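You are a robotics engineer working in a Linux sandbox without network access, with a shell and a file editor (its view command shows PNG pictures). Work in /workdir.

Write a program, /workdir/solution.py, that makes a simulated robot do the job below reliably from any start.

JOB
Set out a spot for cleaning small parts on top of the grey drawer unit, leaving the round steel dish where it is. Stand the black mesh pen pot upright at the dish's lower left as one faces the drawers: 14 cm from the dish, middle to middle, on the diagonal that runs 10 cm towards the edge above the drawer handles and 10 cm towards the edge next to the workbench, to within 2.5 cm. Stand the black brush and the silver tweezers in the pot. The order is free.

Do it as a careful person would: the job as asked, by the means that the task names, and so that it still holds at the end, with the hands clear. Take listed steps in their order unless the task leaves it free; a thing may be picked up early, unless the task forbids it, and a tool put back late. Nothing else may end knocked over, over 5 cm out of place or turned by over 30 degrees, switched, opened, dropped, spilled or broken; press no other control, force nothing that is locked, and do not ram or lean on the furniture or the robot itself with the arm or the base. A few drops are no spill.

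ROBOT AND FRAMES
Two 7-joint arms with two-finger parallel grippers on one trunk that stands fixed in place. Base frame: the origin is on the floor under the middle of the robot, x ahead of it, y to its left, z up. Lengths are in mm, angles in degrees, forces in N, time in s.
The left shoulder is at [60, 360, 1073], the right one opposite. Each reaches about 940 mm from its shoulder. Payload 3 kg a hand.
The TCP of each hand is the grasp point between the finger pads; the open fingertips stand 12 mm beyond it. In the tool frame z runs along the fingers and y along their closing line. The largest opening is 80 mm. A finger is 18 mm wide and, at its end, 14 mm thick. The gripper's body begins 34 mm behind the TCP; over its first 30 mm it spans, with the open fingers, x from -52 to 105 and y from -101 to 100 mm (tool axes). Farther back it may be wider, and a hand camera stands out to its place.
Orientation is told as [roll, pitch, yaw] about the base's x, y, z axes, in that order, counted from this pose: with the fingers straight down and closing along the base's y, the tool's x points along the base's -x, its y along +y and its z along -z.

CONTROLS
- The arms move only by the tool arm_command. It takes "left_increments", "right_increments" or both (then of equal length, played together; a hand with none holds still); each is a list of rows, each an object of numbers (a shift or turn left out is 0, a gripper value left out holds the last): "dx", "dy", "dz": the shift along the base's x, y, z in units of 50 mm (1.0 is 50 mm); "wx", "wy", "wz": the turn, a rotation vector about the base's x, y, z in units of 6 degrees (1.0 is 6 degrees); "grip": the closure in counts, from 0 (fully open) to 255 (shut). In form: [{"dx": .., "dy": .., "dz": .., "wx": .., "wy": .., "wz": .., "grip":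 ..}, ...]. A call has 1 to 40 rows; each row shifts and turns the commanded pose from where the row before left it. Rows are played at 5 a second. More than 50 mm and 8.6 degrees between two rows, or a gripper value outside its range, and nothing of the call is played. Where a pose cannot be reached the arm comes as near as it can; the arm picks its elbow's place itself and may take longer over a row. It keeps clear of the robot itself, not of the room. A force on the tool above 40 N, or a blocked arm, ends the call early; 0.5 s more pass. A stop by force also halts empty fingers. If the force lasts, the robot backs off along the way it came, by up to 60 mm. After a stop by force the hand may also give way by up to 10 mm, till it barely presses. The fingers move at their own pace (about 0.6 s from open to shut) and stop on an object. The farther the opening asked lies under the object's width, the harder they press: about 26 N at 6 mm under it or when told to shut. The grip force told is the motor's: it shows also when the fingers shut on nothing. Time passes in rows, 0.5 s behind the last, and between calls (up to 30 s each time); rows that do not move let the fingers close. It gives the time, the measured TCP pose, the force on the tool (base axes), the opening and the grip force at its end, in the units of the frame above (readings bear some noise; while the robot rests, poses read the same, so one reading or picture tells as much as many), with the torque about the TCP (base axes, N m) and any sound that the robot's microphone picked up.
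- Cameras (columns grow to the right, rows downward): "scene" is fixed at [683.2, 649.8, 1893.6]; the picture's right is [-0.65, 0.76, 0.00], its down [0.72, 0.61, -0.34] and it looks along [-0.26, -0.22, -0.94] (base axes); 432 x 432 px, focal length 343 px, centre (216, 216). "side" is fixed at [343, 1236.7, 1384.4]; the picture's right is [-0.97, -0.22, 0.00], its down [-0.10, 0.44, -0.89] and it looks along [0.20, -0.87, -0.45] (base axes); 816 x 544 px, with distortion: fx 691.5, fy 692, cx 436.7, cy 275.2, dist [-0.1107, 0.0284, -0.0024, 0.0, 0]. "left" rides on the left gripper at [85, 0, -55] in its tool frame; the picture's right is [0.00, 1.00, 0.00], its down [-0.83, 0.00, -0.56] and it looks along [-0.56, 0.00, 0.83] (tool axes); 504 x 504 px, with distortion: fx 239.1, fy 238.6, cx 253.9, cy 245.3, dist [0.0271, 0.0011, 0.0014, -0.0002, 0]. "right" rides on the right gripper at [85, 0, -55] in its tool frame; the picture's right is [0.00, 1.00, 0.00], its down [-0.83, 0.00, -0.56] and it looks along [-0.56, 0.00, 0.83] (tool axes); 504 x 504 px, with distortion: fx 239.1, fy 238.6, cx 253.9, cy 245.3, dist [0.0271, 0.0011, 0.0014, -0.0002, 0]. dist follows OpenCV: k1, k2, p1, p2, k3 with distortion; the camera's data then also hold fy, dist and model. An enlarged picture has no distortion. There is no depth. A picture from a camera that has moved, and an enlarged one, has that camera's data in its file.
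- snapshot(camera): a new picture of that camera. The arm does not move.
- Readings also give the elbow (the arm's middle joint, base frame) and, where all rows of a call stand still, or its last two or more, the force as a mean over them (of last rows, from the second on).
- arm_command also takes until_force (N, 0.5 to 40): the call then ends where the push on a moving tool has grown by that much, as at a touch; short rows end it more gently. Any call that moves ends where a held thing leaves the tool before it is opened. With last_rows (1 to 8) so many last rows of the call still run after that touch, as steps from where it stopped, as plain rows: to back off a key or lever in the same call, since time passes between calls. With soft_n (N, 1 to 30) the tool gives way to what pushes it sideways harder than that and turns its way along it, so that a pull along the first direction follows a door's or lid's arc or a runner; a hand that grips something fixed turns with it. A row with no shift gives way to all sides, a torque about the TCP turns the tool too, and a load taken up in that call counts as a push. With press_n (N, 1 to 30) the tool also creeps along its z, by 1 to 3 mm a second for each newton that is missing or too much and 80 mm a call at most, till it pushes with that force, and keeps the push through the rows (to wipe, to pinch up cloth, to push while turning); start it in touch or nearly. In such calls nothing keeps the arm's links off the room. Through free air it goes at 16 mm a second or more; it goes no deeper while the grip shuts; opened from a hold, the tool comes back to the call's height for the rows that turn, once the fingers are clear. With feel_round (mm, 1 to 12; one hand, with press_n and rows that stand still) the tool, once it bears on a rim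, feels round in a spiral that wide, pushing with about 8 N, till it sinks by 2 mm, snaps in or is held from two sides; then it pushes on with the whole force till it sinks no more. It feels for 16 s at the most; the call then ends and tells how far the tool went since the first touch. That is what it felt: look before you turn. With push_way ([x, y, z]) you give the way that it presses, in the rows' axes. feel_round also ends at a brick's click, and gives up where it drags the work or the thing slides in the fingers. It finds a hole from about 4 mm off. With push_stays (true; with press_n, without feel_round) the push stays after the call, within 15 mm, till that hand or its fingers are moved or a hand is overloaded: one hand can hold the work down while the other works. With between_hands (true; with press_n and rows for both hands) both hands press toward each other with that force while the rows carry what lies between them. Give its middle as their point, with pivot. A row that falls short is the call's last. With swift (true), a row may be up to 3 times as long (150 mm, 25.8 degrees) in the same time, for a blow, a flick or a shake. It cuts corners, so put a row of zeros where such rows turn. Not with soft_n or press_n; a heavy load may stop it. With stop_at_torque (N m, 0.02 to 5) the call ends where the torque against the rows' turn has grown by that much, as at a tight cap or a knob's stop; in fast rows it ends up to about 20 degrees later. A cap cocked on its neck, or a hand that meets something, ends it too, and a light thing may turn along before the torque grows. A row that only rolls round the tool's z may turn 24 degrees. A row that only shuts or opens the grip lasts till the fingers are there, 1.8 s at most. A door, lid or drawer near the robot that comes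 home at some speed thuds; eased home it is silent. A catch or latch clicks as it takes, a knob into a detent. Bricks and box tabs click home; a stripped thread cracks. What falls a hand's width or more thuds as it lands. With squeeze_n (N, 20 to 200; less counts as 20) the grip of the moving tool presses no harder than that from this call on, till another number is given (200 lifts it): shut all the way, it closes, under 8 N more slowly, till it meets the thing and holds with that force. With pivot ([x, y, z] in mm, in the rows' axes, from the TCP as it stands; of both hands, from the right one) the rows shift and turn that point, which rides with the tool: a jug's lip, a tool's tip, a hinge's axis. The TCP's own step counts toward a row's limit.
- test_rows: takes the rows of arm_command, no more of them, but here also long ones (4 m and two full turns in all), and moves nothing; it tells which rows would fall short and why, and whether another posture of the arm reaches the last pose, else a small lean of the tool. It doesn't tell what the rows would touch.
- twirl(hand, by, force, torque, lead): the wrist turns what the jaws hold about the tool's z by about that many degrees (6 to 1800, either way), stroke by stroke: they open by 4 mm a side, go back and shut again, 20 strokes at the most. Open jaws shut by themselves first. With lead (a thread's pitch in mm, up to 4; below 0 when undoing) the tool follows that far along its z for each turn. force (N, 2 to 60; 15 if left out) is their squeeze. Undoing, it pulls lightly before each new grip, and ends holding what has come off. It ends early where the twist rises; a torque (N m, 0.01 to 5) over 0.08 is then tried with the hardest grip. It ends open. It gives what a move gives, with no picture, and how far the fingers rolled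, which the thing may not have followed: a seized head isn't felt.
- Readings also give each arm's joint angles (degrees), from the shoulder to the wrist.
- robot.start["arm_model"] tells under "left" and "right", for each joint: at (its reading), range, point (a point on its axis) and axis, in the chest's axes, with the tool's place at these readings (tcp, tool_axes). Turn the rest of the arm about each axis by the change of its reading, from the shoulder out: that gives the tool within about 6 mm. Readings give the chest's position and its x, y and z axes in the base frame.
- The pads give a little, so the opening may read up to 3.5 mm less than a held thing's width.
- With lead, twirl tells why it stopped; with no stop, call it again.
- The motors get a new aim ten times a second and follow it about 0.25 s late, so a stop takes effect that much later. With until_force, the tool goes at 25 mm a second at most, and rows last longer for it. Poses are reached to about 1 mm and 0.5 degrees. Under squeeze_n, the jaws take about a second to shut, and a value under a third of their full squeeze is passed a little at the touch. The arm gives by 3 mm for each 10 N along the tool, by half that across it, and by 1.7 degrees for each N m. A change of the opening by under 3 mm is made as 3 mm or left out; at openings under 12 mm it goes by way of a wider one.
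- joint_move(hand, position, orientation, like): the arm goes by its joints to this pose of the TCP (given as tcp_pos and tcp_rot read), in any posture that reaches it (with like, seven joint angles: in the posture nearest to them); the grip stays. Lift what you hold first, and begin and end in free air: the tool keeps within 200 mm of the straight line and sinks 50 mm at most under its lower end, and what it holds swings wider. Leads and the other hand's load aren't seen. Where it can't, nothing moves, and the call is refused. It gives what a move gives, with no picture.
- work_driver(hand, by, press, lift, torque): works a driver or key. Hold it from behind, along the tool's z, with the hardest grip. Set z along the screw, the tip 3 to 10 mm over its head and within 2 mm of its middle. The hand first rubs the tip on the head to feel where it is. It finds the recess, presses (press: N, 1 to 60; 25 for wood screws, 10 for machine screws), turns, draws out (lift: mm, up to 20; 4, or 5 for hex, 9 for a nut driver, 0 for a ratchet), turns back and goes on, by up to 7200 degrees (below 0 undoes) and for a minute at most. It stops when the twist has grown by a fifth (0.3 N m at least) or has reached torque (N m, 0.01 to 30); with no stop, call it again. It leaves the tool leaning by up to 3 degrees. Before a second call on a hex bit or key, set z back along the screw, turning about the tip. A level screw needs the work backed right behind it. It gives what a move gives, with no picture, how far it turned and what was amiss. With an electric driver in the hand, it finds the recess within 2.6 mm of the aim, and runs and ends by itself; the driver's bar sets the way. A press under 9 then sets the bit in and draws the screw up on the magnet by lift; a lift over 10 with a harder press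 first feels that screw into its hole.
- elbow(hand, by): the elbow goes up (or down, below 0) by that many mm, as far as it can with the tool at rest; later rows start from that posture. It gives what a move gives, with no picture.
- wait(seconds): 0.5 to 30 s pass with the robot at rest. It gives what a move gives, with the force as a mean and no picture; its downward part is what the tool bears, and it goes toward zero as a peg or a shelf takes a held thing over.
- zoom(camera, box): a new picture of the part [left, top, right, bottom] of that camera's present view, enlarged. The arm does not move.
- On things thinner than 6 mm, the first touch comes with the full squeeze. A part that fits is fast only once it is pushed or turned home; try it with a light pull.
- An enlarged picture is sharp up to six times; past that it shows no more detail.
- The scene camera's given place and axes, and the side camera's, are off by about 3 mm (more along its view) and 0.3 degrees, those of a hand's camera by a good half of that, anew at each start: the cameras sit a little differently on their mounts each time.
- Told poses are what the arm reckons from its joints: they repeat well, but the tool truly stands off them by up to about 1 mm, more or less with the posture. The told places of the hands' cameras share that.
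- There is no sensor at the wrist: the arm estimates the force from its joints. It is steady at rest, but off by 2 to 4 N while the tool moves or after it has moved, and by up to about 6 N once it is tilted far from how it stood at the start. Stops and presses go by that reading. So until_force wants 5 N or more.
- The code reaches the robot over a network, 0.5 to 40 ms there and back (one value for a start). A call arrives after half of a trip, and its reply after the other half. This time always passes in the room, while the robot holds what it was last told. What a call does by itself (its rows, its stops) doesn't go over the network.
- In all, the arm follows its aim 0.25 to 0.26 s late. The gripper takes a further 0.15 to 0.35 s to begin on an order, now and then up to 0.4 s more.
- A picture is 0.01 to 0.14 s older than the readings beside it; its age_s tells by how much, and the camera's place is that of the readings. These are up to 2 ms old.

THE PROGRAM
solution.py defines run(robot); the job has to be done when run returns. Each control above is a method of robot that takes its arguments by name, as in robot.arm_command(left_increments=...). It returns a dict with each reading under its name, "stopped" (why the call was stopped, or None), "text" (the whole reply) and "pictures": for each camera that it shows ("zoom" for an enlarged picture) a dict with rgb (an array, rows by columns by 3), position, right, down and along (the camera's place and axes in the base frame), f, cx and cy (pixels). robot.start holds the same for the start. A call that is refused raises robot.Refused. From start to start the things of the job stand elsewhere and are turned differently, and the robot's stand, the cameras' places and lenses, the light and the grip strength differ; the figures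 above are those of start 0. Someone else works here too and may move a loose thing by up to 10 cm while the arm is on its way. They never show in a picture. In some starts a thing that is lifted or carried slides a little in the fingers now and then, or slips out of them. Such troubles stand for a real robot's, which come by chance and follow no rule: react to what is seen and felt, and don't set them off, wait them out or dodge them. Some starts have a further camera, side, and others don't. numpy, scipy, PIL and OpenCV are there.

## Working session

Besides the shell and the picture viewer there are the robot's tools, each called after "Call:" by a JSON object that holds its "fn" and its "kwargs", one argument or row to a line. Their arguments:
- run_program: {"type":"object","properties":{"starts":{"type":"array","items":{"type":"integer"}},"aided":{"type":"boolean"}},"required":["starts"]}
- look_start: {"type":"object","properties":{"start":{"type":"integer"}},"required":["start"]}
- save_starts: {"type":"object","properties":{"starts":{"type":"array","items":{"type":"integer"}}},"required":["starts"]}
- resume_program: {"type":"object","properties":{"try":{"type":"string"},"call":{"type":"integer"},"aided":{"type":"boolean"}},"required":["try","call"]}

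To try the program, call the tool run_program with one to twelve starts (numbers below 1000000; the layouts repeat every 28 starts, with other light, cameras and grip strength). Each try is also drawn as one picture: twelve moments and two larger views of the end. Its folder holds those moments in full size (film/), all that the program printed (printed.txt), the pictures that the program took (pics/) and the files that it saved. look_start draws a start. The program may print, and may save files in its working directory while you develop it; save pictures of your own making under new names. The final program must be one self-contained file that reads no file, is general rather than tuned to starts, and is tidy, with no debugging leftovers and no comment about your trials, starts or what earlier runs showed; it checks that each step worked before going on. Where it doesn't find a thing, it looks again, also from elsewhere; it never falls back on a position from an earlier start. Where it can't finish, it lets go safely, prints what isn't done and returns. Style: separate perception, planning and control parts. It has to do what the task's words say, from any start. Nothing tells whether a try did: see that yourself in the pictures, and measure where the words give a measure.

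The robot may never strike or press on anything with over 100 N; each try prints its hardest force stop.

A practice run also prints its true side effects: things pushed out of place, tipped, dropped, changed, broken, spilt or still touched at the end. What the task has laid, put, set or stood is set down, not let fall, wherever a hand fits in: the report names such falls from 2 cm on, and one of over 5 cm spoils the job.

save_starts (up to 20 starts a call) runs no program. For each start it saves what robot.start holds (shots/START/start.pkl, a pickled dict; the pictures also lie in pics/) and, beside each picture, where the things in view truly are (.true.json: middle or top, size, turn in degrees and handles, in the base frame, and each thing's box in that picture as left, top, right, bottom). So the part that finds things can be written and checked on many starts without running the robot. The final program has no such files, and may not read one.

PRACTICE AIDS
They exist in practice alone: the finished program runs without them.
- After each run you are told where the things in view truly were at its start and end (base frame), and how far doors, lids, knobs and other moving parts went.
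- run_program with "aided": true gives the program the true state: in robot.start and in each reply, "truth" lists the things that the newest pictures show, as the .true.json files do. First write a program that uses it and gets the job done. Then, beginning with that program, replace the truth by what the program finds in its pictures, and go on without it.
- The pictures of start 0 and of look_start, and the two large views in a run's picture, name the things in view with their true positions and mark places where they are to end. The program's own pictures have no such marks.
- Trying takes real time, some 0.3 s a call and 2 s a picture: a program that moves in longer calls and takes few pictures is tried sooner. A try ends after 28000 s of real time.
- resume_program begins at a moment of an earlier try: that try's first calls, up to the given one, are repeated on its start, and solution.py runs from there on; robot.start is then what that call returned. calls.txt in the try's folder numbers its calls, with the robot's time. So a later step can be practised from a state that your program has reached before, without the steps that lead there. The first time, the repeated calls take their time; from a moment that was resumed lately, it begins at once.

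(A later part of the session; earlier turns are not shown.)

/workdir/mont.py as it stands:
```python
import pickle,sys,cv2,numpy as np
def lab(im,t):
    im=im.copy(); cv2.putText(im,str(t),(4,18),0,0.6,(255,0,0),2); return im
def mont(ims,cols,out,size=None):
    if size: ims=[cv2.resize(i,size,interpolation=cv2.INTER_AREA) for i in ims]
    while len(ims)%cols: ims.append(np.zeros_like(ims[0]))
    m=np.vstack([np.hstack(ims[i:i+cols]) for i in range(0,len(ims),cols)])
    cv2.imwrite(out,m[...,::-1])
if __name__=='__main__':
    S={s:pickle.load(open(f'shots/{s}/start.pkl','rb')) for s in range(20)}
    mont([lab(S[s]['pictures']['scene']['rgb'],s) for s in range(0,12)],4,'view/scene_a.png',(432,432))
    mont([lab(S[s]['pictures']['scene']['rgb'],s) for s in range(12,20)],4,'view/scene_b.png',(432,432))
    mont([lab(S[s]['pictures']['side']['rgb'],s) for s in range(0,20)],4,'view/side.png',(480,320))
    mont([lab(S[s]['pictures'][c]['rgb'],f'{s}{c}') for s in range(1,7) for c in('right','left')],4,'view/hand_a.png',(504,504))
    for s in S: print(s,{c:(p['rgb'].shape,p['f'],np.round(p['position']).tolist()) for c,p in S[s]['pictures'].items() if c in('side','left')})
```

View /workdir/view/a.png

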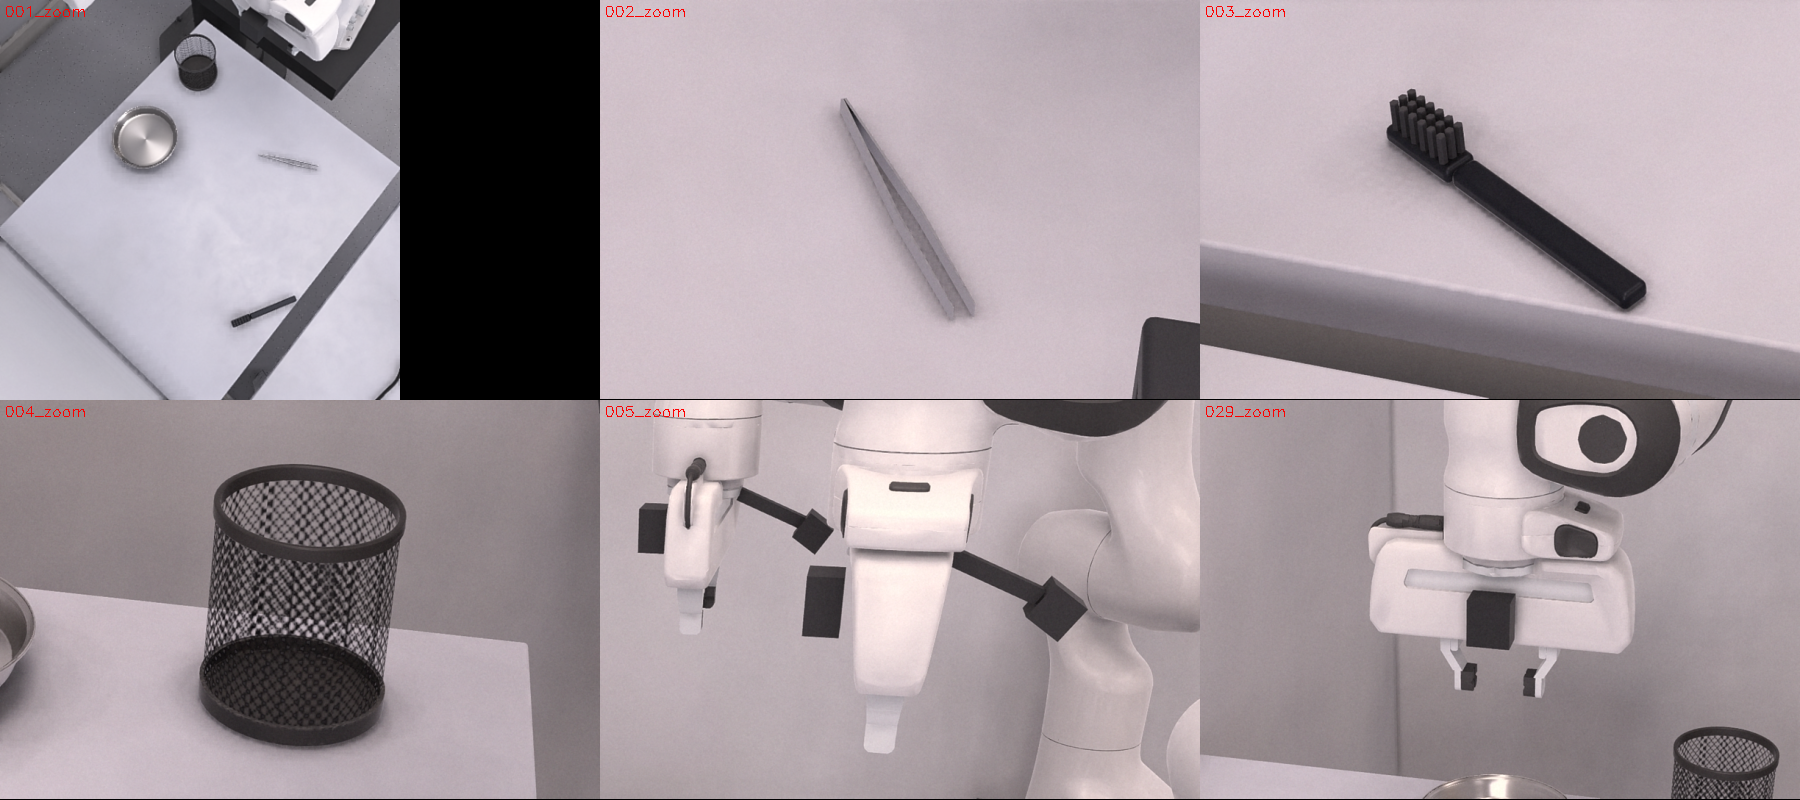

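View /workdir/view/b.png

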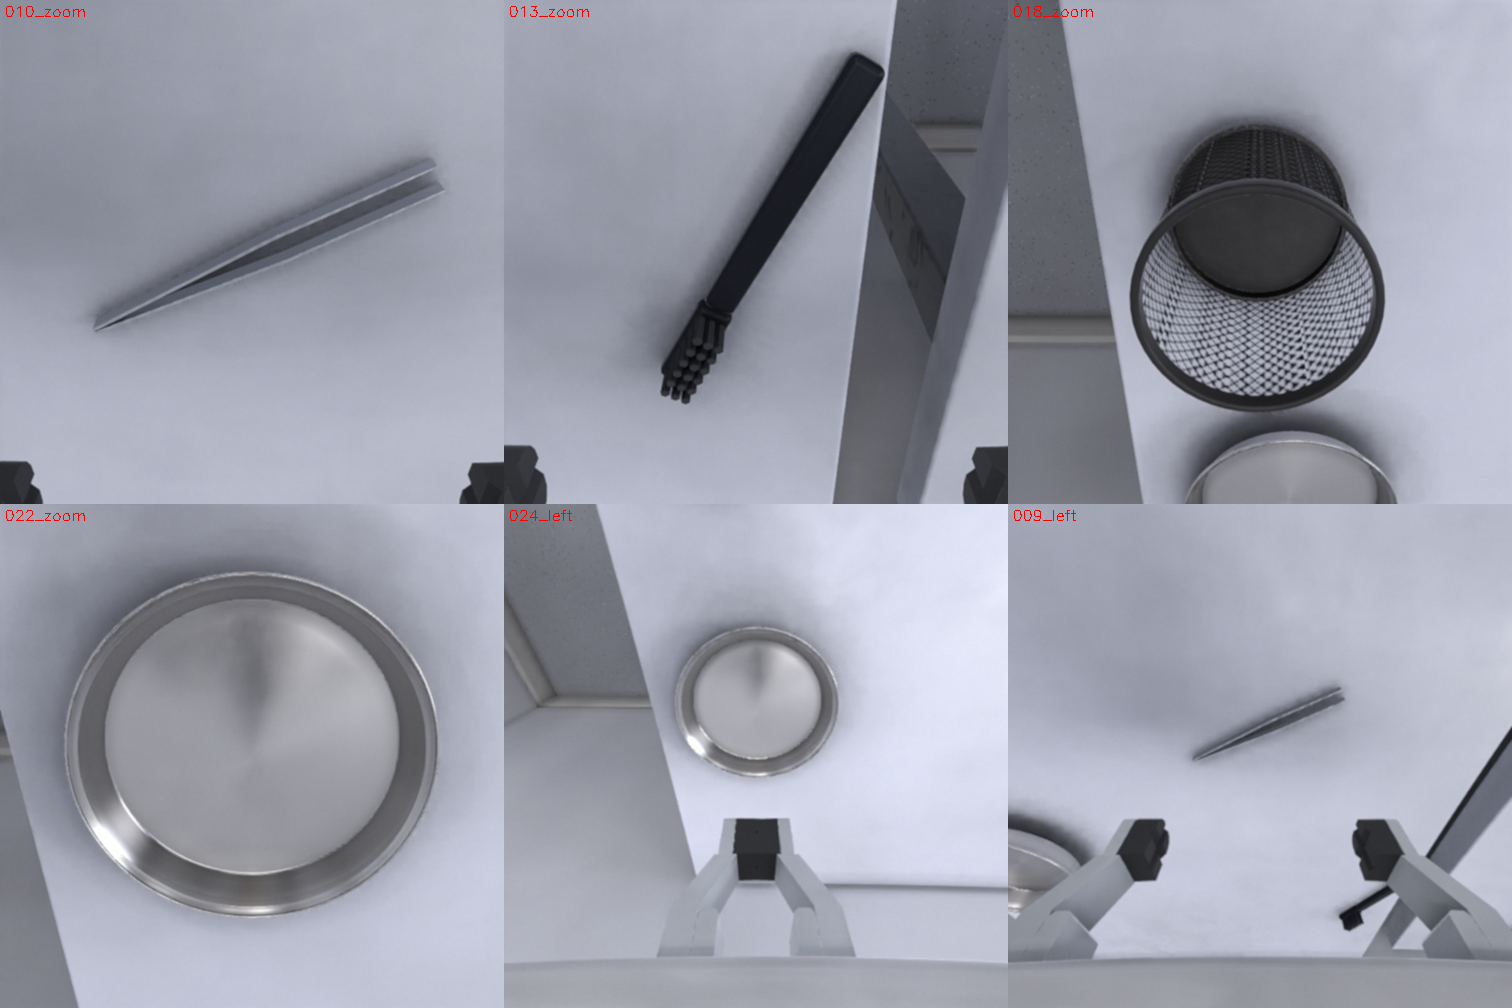

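```bash
cd /workdir; cat > t1.py <<'E'
import cv2,json,numpy as np,glob,pickle
P='runs/002_start0/pics/'
def pr(p,X):
    d=np.array(X,float)-p['position'];w=d@p['along']
    return (int(p['cx']+p['f']*d@p['right']/w),int(p['cy']+p['f']*d@p['down']/w))
im=cv2.imread(P+'005_zoom.png');p={k:np.array(v) for k,v in json.load(open(P+'005_zoom.json')).items()}
im=cv2.resize(im,None,fx=2,fy=2,interpolation=cv2.INTER_CUBIC)
for k in('f','cx','cy'):p[k]=p[k]*2
tcp=np.array([322.4,409.3,1132.8])
for x in range(-60,121,20):
    cv2.line(im,pr(p,tcp+[-x,0,-20]),pr(p,tcp+[-x,0,160]),(0,255,0),1);cv2.putText(im,str(x),pr(p,tcp+[-x,0,-28]),0,.5,(0,0,255))
for z in range(-160,21,20):
    cv2.line(im,pr(p,tcp+[60,0,-z]),pr(p,tcp+[-120,0,-z]),(0,255,0),1);cv2.putText(im,str(z),pr(p,tcp+[75,0,-z]),0,.5,(0,0,255))
cv2.imwrite('view/a.png',im[100:1050,450:1450])
for s in range(20):
    th={}
    for f in glob.glob(f'shots/{s}/pics/*.true.json'):
        for t in json.load(open(f))['things']: th[t['name']]=t
    u=th['top of the drawer unit'];a=np.radians(u['yaw']);F=np.array([np.cos(a),np.sin(a)]);L=np.array([F[1],-F[0]])
    o=f'{s:2d}'
    for n in('steel parts dish','pen pot','tweezers','antistatic brush'):
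        if n in th:
            d=np.array(th[n]['centre'][:2])-u['top'][:2];o+=f' | {n[:4]} {d@F:5.0f} {d@L:5.0f}'
            if n[0] in 'ta':o+=f" {(th[n]['yaw']-u['yaw']+180)%360-180:5.0f}"
    print(o)
E
python3 t1.py
```

```text
 0 | stee    15  -163 | pen    194  -183 | twee   165    80   -63 | anti   -85   224   152
 1 | stee    45   -17 | pen    228   -38 | twee   100  -221  -180 | anti   -18   194    19
 2 | stee   -11   -32 | pen    125  -209 | twee    13  -231   149 | anti  -158    10   -44
 3 | stee    25   -78 | pen    250  -105 | twee   260  -206    20 | anti   177   166    54
 4 | stee   -69   -52 | pen    129  -195 | twee   163   145    35 | anti    64   192    86
 5 | stee   -49   -57 | pen    190   -88 | twee   206    63   -72 | anti   132   209    21
 6 | stee   -32   -33 | pen    163  -122 | twee   272   129  -145 | anti  -225   -23   127
 7 | stee     8   -92 | pen    176  -125 | twee   252    19   -72 | anti   126   170    95
 8 | stee    47    80 | pen    110  -202 | twee   259  -123   149 | anti  -162   -39    80
 9 | stee    23   -35 | pen    119  -216 | twee   256  -218   105 | anti  -222    27   141
10 | stee   -17   -98 | pen    170  -144 | twee   263   -47   -14 | anti    81   175    50
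11 | stee   -93    52 | pen    154  -160 | twee   286  -173   -99 | anti   129    42    65
12 | pen    115  -196 | twee   255  -221   127 | anti  -193   110  -159
13 | stee   -46    49 | pen    185   -86 | twee   280    25   -69 | anti   165   224    -6
14 | pen    119  -202 | twee   224   -95   -76 | anti   -76   105    10
15 | stee    -5    22 | pen     93  -163 | twee   277   -38  -140 | anti    60   220   -20
16 | stee   -96   -75 | pen    231   -91 | twee   203  -211   177 | anti  -141    69  -158
17 | stee   -11    -2 | pen    261   -21 | twee   137   -95  -119 | anti  -175    20    72
18 | stee   -74  -107 | pen    168  -216 | twee   169    22  -106 | anti   -93   149   -36
19 | stee    -4    23 | pen    240  -201 | twee   205  -102  -163 | anti  -133   141   172
```

View /workdir/view/a.png

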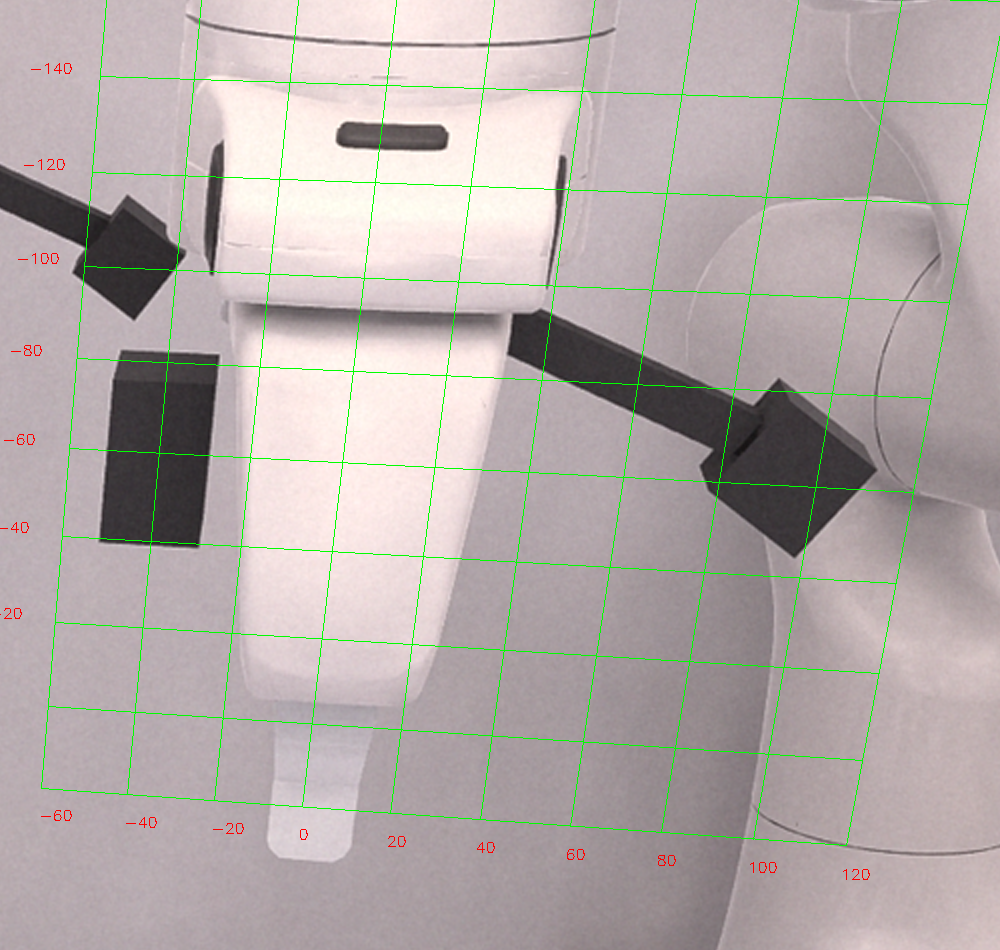

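```bash
cd /workdir; cat > t2.py <<'E'
import cv2,json,numpy as np,glob,pickle
from mont import mont,lab
def project(p,X):
    d=X-p['position'];w=d@p['along'];w=np.where(w>1,w,np.nan)
    x=d@p['right']/w;y=d@p['down']/w
    if 'dist' in p:
        k1,k2,p1,p2,k3=p['dist'];r=x*x+y*y;g=1+r*(k1+r*(k2+r*k3))
        x,y=x*g+2*p1*x*y+p2*(r+2*x*x),y*g+p1*(r+2*y*y)+2*p2*x*y
    return p['cx']+p['f']*x,p['cy']+p.get('fy',p['f'])*y
ims=[]
for s,c in((0,'left'),(0,'scene'),(1,'scene'),(1,'right'),(11,'scene'),(4,'right')):
    st=pickle.load(open(f'shots/{s}/start.pkl','rb'))
    u=[t for t in json.load(open(f'shots/{s}/pics/000_scene.true.json'))['things'] if t['name'].startswith('top of')][0]
    a=np.radians(u['yaw']);F=np.array([np.cos(a),np.sin(a),0]);L=np.array([F[1],-F[0],0])
    f,l=np.meshgrid(np.arange(-400,400,1.25),np.arange(400,-400,-1.25),indexing='ij')
    X=np.array(u['top'])+f[...,None]*F+l[...,None]*L
    U,V=project(st['pictures'][c],X)
    im=cv2.remap(st['pictures'][c]['rgb'],np.nan_to_num(U-.5,nan=-9).astype('f4'),np.nan_to_num(V-.5,nan=-9).astype('f4'),cv2.INTER_CUBIC)
    cv2.rectangle(im,(128,96),(512,544),(255,0,0),1)
    ims.append(lab(im,f'{s}{c}'))
mont(ims,3,'view/a.png')
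E
python3 t2.py
```

```text
(no output)
```

View /workdir/view/a.png

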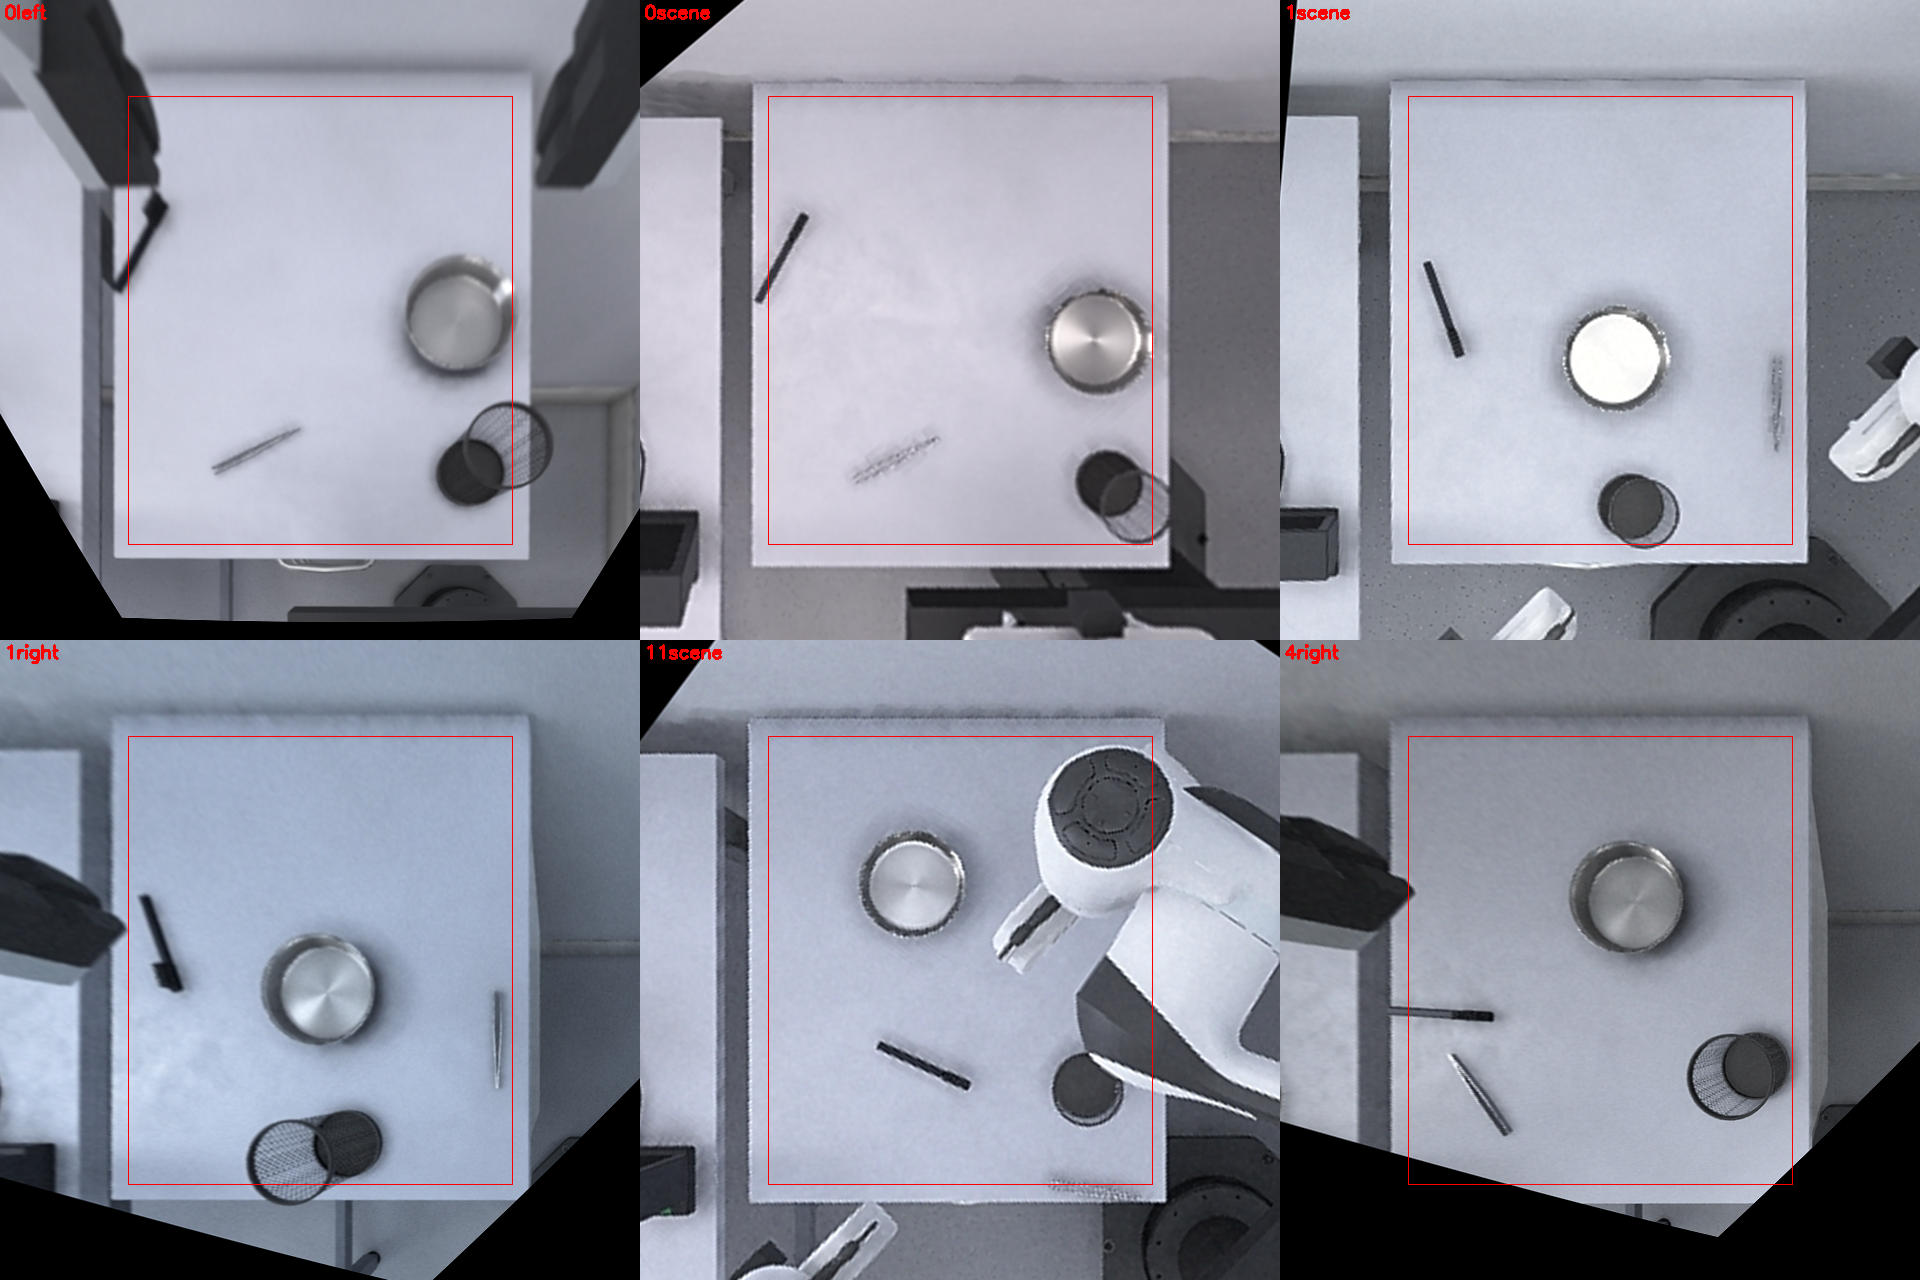

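```bash
mkdir -p /workdir/src; cd /workdir/src
cat > 0_head.py <<'E'
"""Stand the pen pot beside the steel dish, then stand the tweezers and the brush in it.

Perception finds the unit's top and the things on it in pictures rectified to level planes.
Planning rates whole hand paths for reach and clearance. Control plays the chosen paths,
checks each step and repeats what did not work. Lengths are in mm, angles in degrees.
"""
from dataclasses import dataclass, field
from itertools import product

import cv2
import numpy as np
from scipy import ndimage, optimize
from scipy.spatial.transform import Rotation

# ------------------------------------------------------------------------------------------
# The things and the job
# ------------------------------------------------------------------------------------------

TOP_Z = 800.0
TOP_HALF = np.array([300.0, 260.0])         # half depth and half width of the unit's top
BENCH_GEAR_Z = TOP_Z + 200.0                # equipment on the workbench reaches this high
DISH_RADIUS, DISH_FLOOR_RADIUS, DISH_RIM_Z = 64.0, 50.0, TOP_Z + 30.0
POT_RADIUS, POT_WALL_RADIUS = 40.0, 38.0
POT_FLOOR_Z, POT_RIM_Z = TOP_Z + 7.0, TOP_Z + 98.0
GOAL_OFFSET = np.array([100.0, 100.0])      # from the dish: towards the handles, towards the bench
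GOAL_TOLERANCE = 25.0
UP = np.array([0.0, 0.0, 1.0])


@dataclass(frozen=True)
class Kind:
    """A long thin thing that is to stand in the pot."""
    name: str
    length: float
    width: float
    height: float
    grip_at: float                          # from the end that goes up


TWEEZERS = Kind("tweezers", 120.0, 10.0, 6.0, 17.0)
BRUSH = Kind("brush", 126.0, 13.0, 19.0, 16.0)
KINDS = (TWEEZERS, BRUSH)


@dataclass
class Stick:
    """The tweezers or the brush, from the end that goes up (joint, bristles) to the other."""
    kind: Kind
    head: np.ndarray
    foot: np.ndarray

    @classmethod
    def lying(cls, kind, centre, heading):
        middle, half = at_height(centre, TOP_Z + 3.0), direction(heading) * kind.length / 2
        return cls(kind, middle - half, middle + half)

    @property
    def centre(self):
        return (self.head + self.foot) / 2

    @property
    def axis(self):
        return (self.foot - self.head) / np.linalg.norm(self.foot - self.head)

    @property
    def heading(self):
        return bearing(self.axis)

    def points(self, count=9):
        return np.linspace(self.head, self.foot, count)


@dataclass
class Top:
    """The unit's top. Its own coordinates run towards the handles and towards the bench."""
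    centre: np.ndarray
    heading: float

    @property
    def axes(self):
        return np.array([direction(self.heading)[:2], direction(self.heading - 90)[:2]])

    def local(self, points):
        return (np.asarray(points)[..., :2] - self.centre) @ self.axes.T

    def base(self, local):
        return self.centre + np.asarray(local) @ self.axes

    def inset(self, points):
        """How far the points lie inside the top's edge."""
        return (TOP_HALF - np.abs(self.local(points))).min(axis=-1)


@dataclass
class World:
    """What is known of the things at present."""
    top: Top
    gear: object = None                         # distance to the equipment on the bench
    dish: np.ndarray = None
    pot: np.ndarray = None
    lying: dict = field(default_factory=dict)   # Kind -> Stick on the top
    potted: dict = field(default_factory=dict)  # Kind -> Stick, relative to the pot's axis

    @property
    def goal(self):
        return self.dish + GOAL_OFFSET @ self.top.axes

    def standing(self):
        shift = at_height(self.pot, 0.0)
        return [Stick(s.kind, s.head + shift, s.foot + shift) for s in self.potted.values()]


def direction(heading):
    angle = np.radians(heading)
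    return np.stack([np.cos(angle), np.sin(angle), np.zeros_like(angle)], axis=-1)


def bearing(vector):
    return float(np.degrees(np.arctan2(vector[1], vector[0])))


def wrap(angle):
    return (angle + 180.0) % 360.0 - 180.0


def at_height(points, z):
    flat = np.asarray(points, float)[..., :2]
    return np.concatenate([flat, np.full(flat.shape[:-1] + (1,), float(z))], axis=-1)


def distance(a, b):
    return np.linalg.norm(np.asarray(a)[..., :2] - np.asarray(b)[..., :2], axis=-1)


def segment_distance(points, start, end):
    span = end - start
    share = np.clip((points - start) @ span / max(span @ span, 1e-9), 0, 1)
    return np.linalg.norm(points - start - share[..., None] * span, axis=-1)


# ------------------------------------------------------------------------------------------
# The robot's geometry. A pose is [x, y, z, yaw, tilt, pitch]: pitch is about the closing
# line (above 0 lifts the hand camera), tilt is about the level line across it.
# ------------------------------------------------------------------------------------------

SIDES = ("left", "right")
FINGERS_DOWN = np.diag([-1.0, 1.0, -1.0])
FULL_OPENING = 80.0

# Balls [x, y, z, radius] in the tool frame that cover the hand, its camera and the wrist.
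HAND_BALLS = np.array(
    [[x, y, -40, 6] for x in (-15, 15) for y in np.linspace(-95, 95, 9)]
    + [[0, y, -72, 30] for y in (-72, -36, 0, 36, 72)]
    + [[-47, y, z, 5] for y in (-11, 11) for z in (-48, -74)]
    + [[55, 0, -80, 9], [94, 0, -62, 22], [0, -72, -115, 32], [0, 72, -120, 36]]
    + [[0, 0, z, 52] for z in (-140, -200, -260)], float)


def finger_balls(opening):
    return np.array([[x, side * (opening / 2 + out), z, 4]
                     for side in (-1, 1) for x in (-5, 5)
                     for out, z in ((4, 8), (10, 8), (10, -8), (22, -28))], float)


def tool_axes(poses):
    poses = np.asarray(poses, float)
    turn = Rotation.from_euler("ZXY", poses[..., 3:].reshape(-1, 3), degrees=True)
    return (turn.as_matrix() @ FINGERS_DOWN).reshape(poses.shape[:-1] + (3, 3))


def to_base(poses, points):
    """Points that ride with the tool, in the base frame, for each of the poses."""
    poses = np.asarray(poses, float)
    return poses[..., None, :3] + points @ np.swapaxes(tool_axes(poses), -1, -2)


def to_tool(pose, points):
    return (points - pose[:3]) @ tool_axes(pose)


def make_pose(position, yaw, pitch=0.0, tilt=0.0):
    return np.array([*position, yaw, tilt, pitch], float)


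def shifted(poses, by):
    moved = np.array(poses, float)
    moved[..., :3] += by
    return moved


class Chain:
    """Kinematics of one arm, for many postures at once."""

    def __init__(self, model, chest, chest_axes):
        axes = np.array(chest_axes, float)
        self.rest = np.array(model["at"], float)
        self.limits = np.array(model["range"], float)
        self.points = np.array(model["point"]) @ axes + chest
        self.axes = np.array(model["axis"]) @ axes
        self.axes /= np.linalg.norm(self.axes, axis=1, keepdims=True)
        self.tcp = np.array(model["tcp"]) @ axes + chest
        self.tool = (np.array(model["tool_axes"]) @ axes).T
        self.skews = np.array([np.cross(np.eye(3), axis) for axis in self.axes])
        self.shoulder = self.points[0]

    def forward(self, joints):
        """The TCP, the tool's axes, and each joint's point and axis."""
        angles = np.radians(joints - self.rest)[..., None, None]
        turns = np.eye(3) + np.sin(angles) * self.skews \
            + (1 - np.cos(angles)) * (self.skews @ self.skews)
        links = np.diff(np.vstack([self.points, self.tcp]), axis=0)
        frame, point = np.eye(3), np.tile(self.shoulder, (len(joints), 1))
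        points, axes = [], []
        for i in range(7):
            frame = frame @ turns[:, i]
            points.append(point)
            axes.append(frame @ self.axes[i])
            point = point + frame @ links[i]
        return point, frame @ self.tool, np.stack(points, 1), np.stack(axes, 1)

    def follow(self, joints, position, axes, rounds=3):
        """The least change of the joints that gives these tool poses, and what is missed."""
        lever = 200.0
        for _ in range(rounds):
            tcp, tool, points, spin = self.forward(joints)
            twist = np.cross(tool, axes, axis=1).sum(axis=2) / 2
            error = np.hstack([position - tcp, lever * twist])
            jacobian = np.concatenate([np.cross(spin, tcp[:, None] - points), lever * spin], 2)
            normal = np.swapaxes(jacobian, 1, 2) @ jacobian + 25.0 * np.eye(6)
            step = jacobian @ np.linalg.solve(normal, error[..., None])
            joints = joints + np.clip(np.degrees(step[..., 0]), -20, 20)
        return joints, np.linalg.norm(error, axis=1), points

    @staticmethod
    def link_balls(points):
        """Centres of balls that cover the upper arm, the elbow, the forearm and the wrist."""
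        shoulder, elbow, wrist = points[..., 0, :], points[..., 3, :], points[..., 4, :]
        fore = [elbow + share * (wrist - elbow) for share in (0, 0.25, 0.5, 0.75, 1)]
        return np.stack([shoulder, (shoulder + elbow) / 2] + fore, axis=-2)


LINK_RADIUS = 75.0


@dataclass
class ArmState:
    chain: Chain
    pose: np.ndarray
    joints: np.ndarray
    opening: float

    def balls(self):
        """Balls [x, y, z, radius] in the base frame that cover the whole arm."""
        links = Chain.link_balls(self.chain.forward(self.joints[None])[2][0])
        hand = np.vstack([HAND_BALLS, finger_balls(self.opening)])
        return np.vstack([np.column_stack([links, np.full(len(links), LINK_RADIUS)]),
                          np.column_stack([to_base(self.pose, hand[:, :3]), hand[:, 3]])])


E
cat > 2_plan.py <<'E'
# ------------------------------------------------------------------------------------------
# Planning
# ------------------------------------------------------------------------------------------

PARK = {"left": make_pose([330, 380, 1180], 0), "right": make_pose([330, -380, 1180], 0)}
TRAVEL_Z = TOP_Z + 210.0
HOVER = 75.0                # height over a grip from which the hand camera checks it
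STICK_OPENING = 36.0
RIM_OPENING = 30.0
RIM_GRIP_Z = POT_RIM_Z - 9.0
TIP_GAP = 1.0               # between the fingertips and the top when gripping a lying thing
NO_LOAD = np.zeros((0, 4))


@dataclass
class Plan:
    """A way to a first pose of work (route), and the poses of the work itself."""
    side: str
    route: np.ndarray
    work: np.ndarray
    cost: float
    choice: int


def shortfall(value, wanted, needed):
    """A cost that is 0 from the wanted value up, 1 at the needed one and prohibitive below."""
    return np.where(value < needed, np.inf, np.clip((wanted - value) / (wanted - needed), 0, 1) ** 2)


def subdivide(paths, shift, turn):
    """The poses along straight legs between waypoints, no more than a shift and a turn apart."""
    legs = []
    for start, end in zip(np.moveaxis(paths[..., :-1, :], -2, 0),
                          np.moveaxis(paths[..., 1:, :], -2, 0)):
        span = end - start
        count = max(np.linalg.norm(span[..., :3], axis=-1).max() / shift,
                    np.linalg.norm(span[..., 3:], axis=-1).max() / turn, 1)
        shares = np.linspace(0, 1, int(np.ceil(count)) + 1)[1:, None]
        legs.append(start[..., None, :] + shares * span[..., None, :])
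    return np.concatenate(legs, axis=-2)


def column_distance(beside, above):
    """Distance from an upright solid, given how far points lie beside it and above it."""
    return np.where((beside > 0) & (above > 0), np.hypot(beside, above), np.maximum(beside, above))


def room_distance(world, points):
    """Distance of points from the wall behind the unit and the equipment on the bench."""
    local = world.top.local(points)
    gear = column_distance(world.gear(local), points[..., 2] - BENCH_GEAR_Z)
    return np.minimum(local[..., 0] + TOP_HALF[0], gear)


def things_distance(world, points, ignore=()):
    """Distance of points from the things on the top."""
    z = points[..., 2]
    gaps = [np.full(z.shape, 1e3)]
    if world.dish is not None:
        gaps.append(column_distance(distance(points, world.dish) - DISH_RADIUS, z - DISH_RIM_Z))
    if world.pot is not None and "pot" not in ignore:
        wall = np.abs(distance(points, world.pot) - POT_WALL_RADIUS) - 2.0
        gaps.append(column_distance(wall, z - POT_RIM_Z))
        if "potted" not in ignore:
            gaps += [segment_distance(points, s.head, s.foot) - s.kind.width / 2
                     for s in world.standing()]
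    for kind, stick in world.lying.items():
        if kind not in ignore:
            beside = segment_distance(points[..., :2], stick.head[:2], stick.foot[:2])
            gaps.append(column_distance(beside - kind.width / 2, z - TOP_Z - kind.height))
    return np.min(gaps, axis=0)


def stick_load(pose, stick):
    """Balls in the tool frame that cover a stick gripped at this pose."""
    points = to_tool(pose, stick.points())
    return np.column_stack([points, np.full(len(points), stick.kind.width / 2)])


def pot_load(pose, pot):
    """Balls in the tool frame that cover the foot of the pot gripped at this pose."""
    ring = at_height(pot, TOP_Z + 4) + (POT_RADIUS - 4) * direction(np.arange(0.0, 360, 30))
    return np.column_stack([to_tool(pose, ring), np.full(len(ring), 4.0)])


def stick_grip(stick, along, pitch, tilt=0.0, flipped=False):
    """The pose that pinches a lying stick this far from its head, fingertips just clear."""
    pose = make_pose(stick.head + along * stick.axis, stick.heading + (0 if flipped else 180),
                     pitch, tilt)
    tips = np.array([[x, y, 12.0] for x in (-9, 9) for y in (-1, 1)])
    tips[:, 1] *= stick.kind.width / 2 + 14
    pose[2] += TOP_Z + TIP_GAP - to_base(pose, tips)[:, 2].min()
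    aside = direction(pose[3] + 90) * (pose[2] - stick.head[2]) * np.tan(np.radians(tilt))
    return shifted(pose, -aside)


def rim_grip(pot, around, flipped):
    """The pose that pinches the pot's wall from above, at this bearing from its middle."""
    position = at_height(pot, RIM_GRIP_Z) + POT_WALL_RADIUS * direction(around)
    return make_pose(position, around + (90 if flipped else -90))


def holding_pose(point, place, yaw, pitch, tilt=0.0):
    """The pose of this orientation that brings a point of the tool frame to a place."""
    pose = make_pose(place, yaw, pitch, tilt)
    return shifted(pose, -tool_axes(pose) @ point)


class Planner:
    """Chooses among candidate poses the ones that an arm reaches with the most room to spare."""

    def __init__(self, world, arms):
        self.world, self.arms = world, arms

    # -- rating ------------------------------------------------------------------------

    def hand_cost(self, poses, opening, load=NO_LOAD, ignore=()):
        """How closely the hand and its load pass the room and the things, for each path."""
        balls = np.vstack([HAND_BALLS, finger_balls(opening), load])
        points = to_base(poses, balls[:, :3])
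        room = (room_distance(self.world, points) - balls[:, 3]).min(axis=(-1, -2))
        things = (things_distance(self.world, points, ignore) - balls[:, 3]).min(axis=(-1, -2))
        floor = (points[..., 2] - balls[:, 3])[..., :len(HAND_BALLS)].min(axis=(-1, -2)) - TOP_Z
        return 2 * shortfall(room, 50, 5) + 2 * shortfall(things, 14, 1) + shortfall(floor, 12, 4)

    def arm_cost(self, side, poses):
        """How near the arm comes to its limits, the room and the other arm along each path."""
        arm = self.arms[side]
        other = next(a for s, a in self.arms.items() if s != side).balls()
        other = other[other[:, 3] > 20]
        joints, axes = np.tile(arm.joints, (len(poses), 1)), tool_axes(poses)
        postures, misses, links = [], [], []
        for i in range(poses.shape[1]):
            joints, miss, points = arm.chain.follow(joints, poses[:, i, :3], axes[:, i])
            postures.append(joints)
            misses.append(miss)
            links.append(Chain.link_balls(points))
        postures, links = np.stack(postures, 1), np.stack(links, 1)
        low, high = arm.chain.limits.T
        slack = np.minimum(postures - low, high - postures)
        slack = np.maximum(slack, np.where(slack >= np.minimum(arm.joints - low, high - arm.joints)
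                                           - 0.5, 4.0, -np.inf)).min(axis=(1, 2))
        bend = postures[..., 3].min(axis=1)
        room = room_distance(self.world, links).min(axis=(1, 2)) - LINK_RADIUS
        moving = np.concatenate([links[:, :, 2:], to_base(poses, np.array([[0, 0, -80.0]]))], 2)
        apart = np.linalg.norm(moving[..., None, :] - other[:, :3], axis=-1) - other[:, 3]
        apart = apart.min(axis=(1, 2, 3)) - LINK_RADIUS
        travel = np.abs(np.diff(postures, axis=1)).sum(axis=(1, 2))
        return (np.where(np.max(misses, axis=0) > 3, np.inf, travel / 1000)
                + shortfall(slack, 20, 3) + 2 * shortfall(bend, 70, 36)
                + 2 * shortfall(room, 50, 0) + shortfall(apart, 100, 0))

    def routes(self, side, targets, height):
        """Ways from the present pose to each target, turning either way round, and their targets."""
        start, shoulder = self.arms[side].pose, self.arms[side].chain.shoulder
        toward = at_height(self.world.top.centre - shoulder[:2], 0)
        hub = shoulder + 480 * toward / np.linalg.norm(toward)
        found = []
        for index, target in enumerate(targets):
            change = wrap(target[3] - start[3])
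            for turn in [change] + [change - 360 * np.sign(change)] * int(abs(change) > 30):
                end = np.array([*target[:3], start[3] + turn, *target[4:]])
                rise = shifted(start, UP * max(height - start[2], 0))
                over = shifted(end, UP * max(height - end[2], 0))
                level = max(height, (rise[2] + over[2]) / 2)
                ways = [[start, rise, (2 * rise + over) / 3, (rise + 2 * over) / 3, over, end],
                        [start, rise, [*hub[:2], level, *start[3:]], [*hub[:2], level, *end[3:]],
                         over, end]]
                if distance(start, end) < 120 and abs(turn) < 45:
                    ways.append(np.linspace(start, end, 6))
                found += [(index, np.array(way)) for way in ways]
        return np.array([i for i, _ in found]), np.array([way for _, way in found])

    def choose(self, sides, works, costs, opening, load=NO_LOAD, ignore=(), keep=48,
               height=TRAVEL_Z):
        """Plans for the candidate works (each some poses in a row), the best first."""
        works = np.array(works, float)
        if len(works) == 0:
            return []
        dense = subdivide(np.concatenate([works[:, :1], works], axis=1), 20, 10)
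        costs = np.array(costs, float) + self.hand_cost(dense, opening, load, ignore)
        ranked = [i for i in np.argsort(costs, kind="stable") if np.isfinite(costs[i])]
        plans = []
        for first in range(0, len(ranked), keep):
            chosen = np.array(ranked[first:first + keep])
            for side in sides:
                which, routes = self.routes(side, works[chosen, 0], height)
                which = chosen[which]
                tails = works[which].copy()
                tails[..., 3] += routes[:, -1:, 3] - tails[:, :1, 3]
                paths = np.concatenate([routes, tails], axis=1)
                total = costs[which] + self.arm_cost(side, subdivide(paths, 70, 18))
                for i in np.argsort(total)[:24]:
                    if np.isfinite(total[i]):
                        cost = total[i] + self.route_cost(routes[i], opening, load, ignore)
                        plans.append(Plan(side, routes[i, 1:], tails[i], cost, which[i]))
            plans = sorted((p for p in plans if np.isfinite(p.cost)), key=lambda p: p.cost)
            if plans and plans[0].cost < costs[chosen[-1]] + 0.8:
                break
        return plans

    def route_cost(self, route, opening, load, ignore):
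        poses = subdivide(route, 20, 8)
        away = np.linalg.norm(poses[:, :3] - route[0, :3], axis=1) > 25
        poses = np.vstack([poses[away], route[-1]])
        cost = self.hand_cost(poses, opening, load, ignore)
        if len(load):
            points = to_base(poses, load[:, :3])
            cost += shortfall(points[..., 2].min() - TOP_Z, 20, 2)
            cost += np.clip(30 - self.world.top.inset(points.mean(axis=1)).min(), 0, None) / 40
        return cost

    # -- moves -------------------------------------------------------------------------

    def park(self, side):
        spots = [shifted(PARK[side], [dx, 0, 0]) for dx in (0, 50)]
        return self.choose([side], [[spot] for spot in spots], [0, 0.5], self.arms[side].opening)

    def look(self, point, height, sides=SIDES):
        """Poses that give a hand camera a view of this point from nearly above."""
        works, costs = [], []
        for yaw, pitch, back in product(np.arange(-180.0, 180, 30), (20.0, 0.0, -20.0), (0, 1)):
            off_vertical = np.radians(max(25.0 - pitch, 0) + 15 * back)
            eye = at_height(point, TOP_Z + height) - direction(yaw) * height * np.tan(off_vertical)
            works.append([holding_pose(np.array([85.0, 0, -55]), eye, yaw, pitch)])
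            costs.append(off_vertical)
        return self.choose(sides, works, costs, FULL_OPENING)

    # -- the pot -----------------------------------------------------------------------

    def pot_pick(self, target, sides=SIDES):
        """Grips on the pot's rim from which the same arm can also set it down at the target."""
        pot, plans = self.world.pot, []
        options = list(product(np.arange(0.0, 360, 20), (False, True)))
        grips = np.array([rim_grip(pot, around, flipped) for around, flipped in options])
        works = np.stack([shifted(grips, UP * (HOVER + 20)), grips], axis=1)
        for side in sides:
            shoulder = self.arms[side].chain.shoulder
            stretch = np.clip(distance(target, shoulder) - 700, 0, None) / 60
            found = self.choose([side], works, np.full(len(works), stretch), RIM_OPENING)
            plans += found[:6]
        return sorted(plans, key=lambda p: p.cost), options

    def pot_carry(self, side, load, target):
        """Low ways for the held pot to the target, round or else over what lies between."""
        start = self.arms[side].pose
        middle = load[:, :3].mean(axis=0)
        here = to_base(start, middle[None])[0]
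        across = direction(bearing(target - here[:2]) + 90)
        paths, costs = [], []
        for turn, lift, aside in product(np.arange(-150.0, 151, 30), (12.0, 42.0),
                                         (0, -60, 60, -120, 120, -180, 180)):
            goal = at_height(target, TOP_Z + 4)
            via = (at_height(here, TOP_Z + 4) + goal) / 2 + aside * across
            if aside and self.world.top.inset(via) < POT_RADIUS + 10:
                continue
            spots = [(at_height(here, TOP_Z + 4 + lift), 0), (via + UP * lift, turn / 2),
                     (goal + UP * lift, turn), (goal, turn)]
            paths.append([start] + [holding_pose(middle, spot, start[3] + by, start[5], start[4])
                                    for spot, by in spots])
            costs.append(abs(turn) / 300 + abs(aside) / 300 + lift / 20)
        paths = np.array(paths)
        total = np.array(costs) + self.arm_cost(side, subdivide(paths, 60, 15))
        total += self.hand_cost(subdivide(paths[:, 1:], 15, 8), 0.0, load, ("pot",))
        return [Plan(side, paths[i, 1:4], paths[i, 3:], total[i], i)
                for i in np.argsort(total)[:6] if np.isfinite(total[i])]

    # -- the sticks --------------------------------------------------------------------

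    def stick_pick(self, stick, options, costs, sides=SIDES):
        """Plans for the grips (along, pitch, tilt, flipped) on a lying stick."""
        grips = np.array([stick_grip(stick, *option) for option in options])
        works = np.stack([shifted(grips, UP * HOVER), grips], axis=1)
        return self.choose(sides, works, costs, STICK_OPENING, ignore=(stick.kind,))

    def head_pick(self, stick, sides=SIDES):
        """Slanted grips on the head, from which the hand can stand the stick upright."""
        pitches = (35.0, 40.0, 30.0, 25.0)
        options = [(stick.kind.grip_at, pitch, 0.0, False) for pitch in pitches]
        return self.stick_pick(stick, options, [abs(p - 35) / 20 for p in pitches], sides), options

    def any_pick(self, stick, sides=SIDES):
        """Any grip on a stick that is good enough to lay it somewhere handier."""
        length = stick.kind.length
        tilts = (0.0, -12.0, 12.0, -24.0, 24.0) if stick.kind is BRUSH else (0.0,)
        options = list(product(np.linspace(14, length - 14, 5), (0.0, -15.0, 15.0, 30.0, 42.0),
                               tilts, (False, True)))
        costs = [abs(along - length / 2) / 150 + abs(pitch) / 100 + abs(tilt) / 10
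                 for along, pitch, tilt, _ in options]
        return self.stick_pick(stick, options, costs, sides), options

    def lay_down(self, side, kind, grip, load):
        """Free spots where the held stick can be laid so that its head is easy to take."""
        world = self.world
        middle = load[:, :3].mean(axis=0)
        rest_z = to_base(grip, middle[None])[0, 2]
        heading = bearing(tool_axes(grip) @ (load[-1, :3] - load[0, :3]))
        works, costs = [], []
        for front, left, aim in product(np.arange(-120.0, 221, 55), np.arange(-165.0, 166, 55),
                                        np.arange(0.0, 360, 45)):
            stick = Stick.lying(kind, world.top.base([front, left]), aim)
            if distance(stick.points(), world.goal).min() < POT_RADIUS + 45:
                continue
            regrip = stick_grip(stick, kind.grip_at, 35.0)
            wrist = to_base(regrip, np.array([[0, 0, -200.0]]))[0]
            reach = min(abs(distance(wrist, a.chain.shoulder) - 480) for a in self.arms.values())
            cost = self.hand_cost(regrip[None], STICK_OPENING, ignore=(kind,)) * 3 + reach / 200
            if cost < 1.5:
                end = holding_pose(middle, at_height(stick.centre, rest_z),
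                                   grip[3] + aim - heading, grip[5], grip[4])
                works.append([shifted(end, UP * 40), end])
                costs.append(cost + distance(end, grip) / 600)
        return self.choose([side], works, costs, STICK_OPENING, load, (kind,),
                           height=TOP_Z + 70)

    def insertions(self, side, kind, load):
        """Ways to slide the held stick into the pot until its foot is on the pot's floor."""
        world, foot = self.world, load[-1, :3]
        axis = (foot - load[0, :3]) / np.linalg.norm(foot - load[0, :3])
        upright = -np.degrees(np.arctan2(axis[0], axis[2]))
        others = world.standing()
        works, costs = [], []
        for yaw, lean, aside in product(np.arange(-180.0, 180, 15), (18.0, 10.0, 26.0),
                                        (0.0, -15.0, 15.0) if others else (0.0,)):
            spot = at_height(world.pot, POT_FLOOR_Z + 3) + aside * direction(yaw + 90) \
                - direction(yaw) * 48 * np.tan(np.radians(lean))
            end = holding_pose(foot, spot, yaw, upright + lean)
            along = tool_axes(end) @ axis
            entry = shifted(end, -along * (POT_RIM_Z + 45 - POT_FLOOR_Z) / -along[2])
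            shaft = to_base(end, np.linspace(load[0, :3], foot, 16))
            gap = min([segment_distance(shaft, s.head, s.foot).min() for s in others] + [30.0])
            works.append([entry, end])
            costs.append(abs(lean - 18) / 30 + max(20 - gap, 0) / 5)
        return self.choose([side], works, costs, kind.width + 10, load, (kind, "potted"))


E
```

```text
(no output)
```

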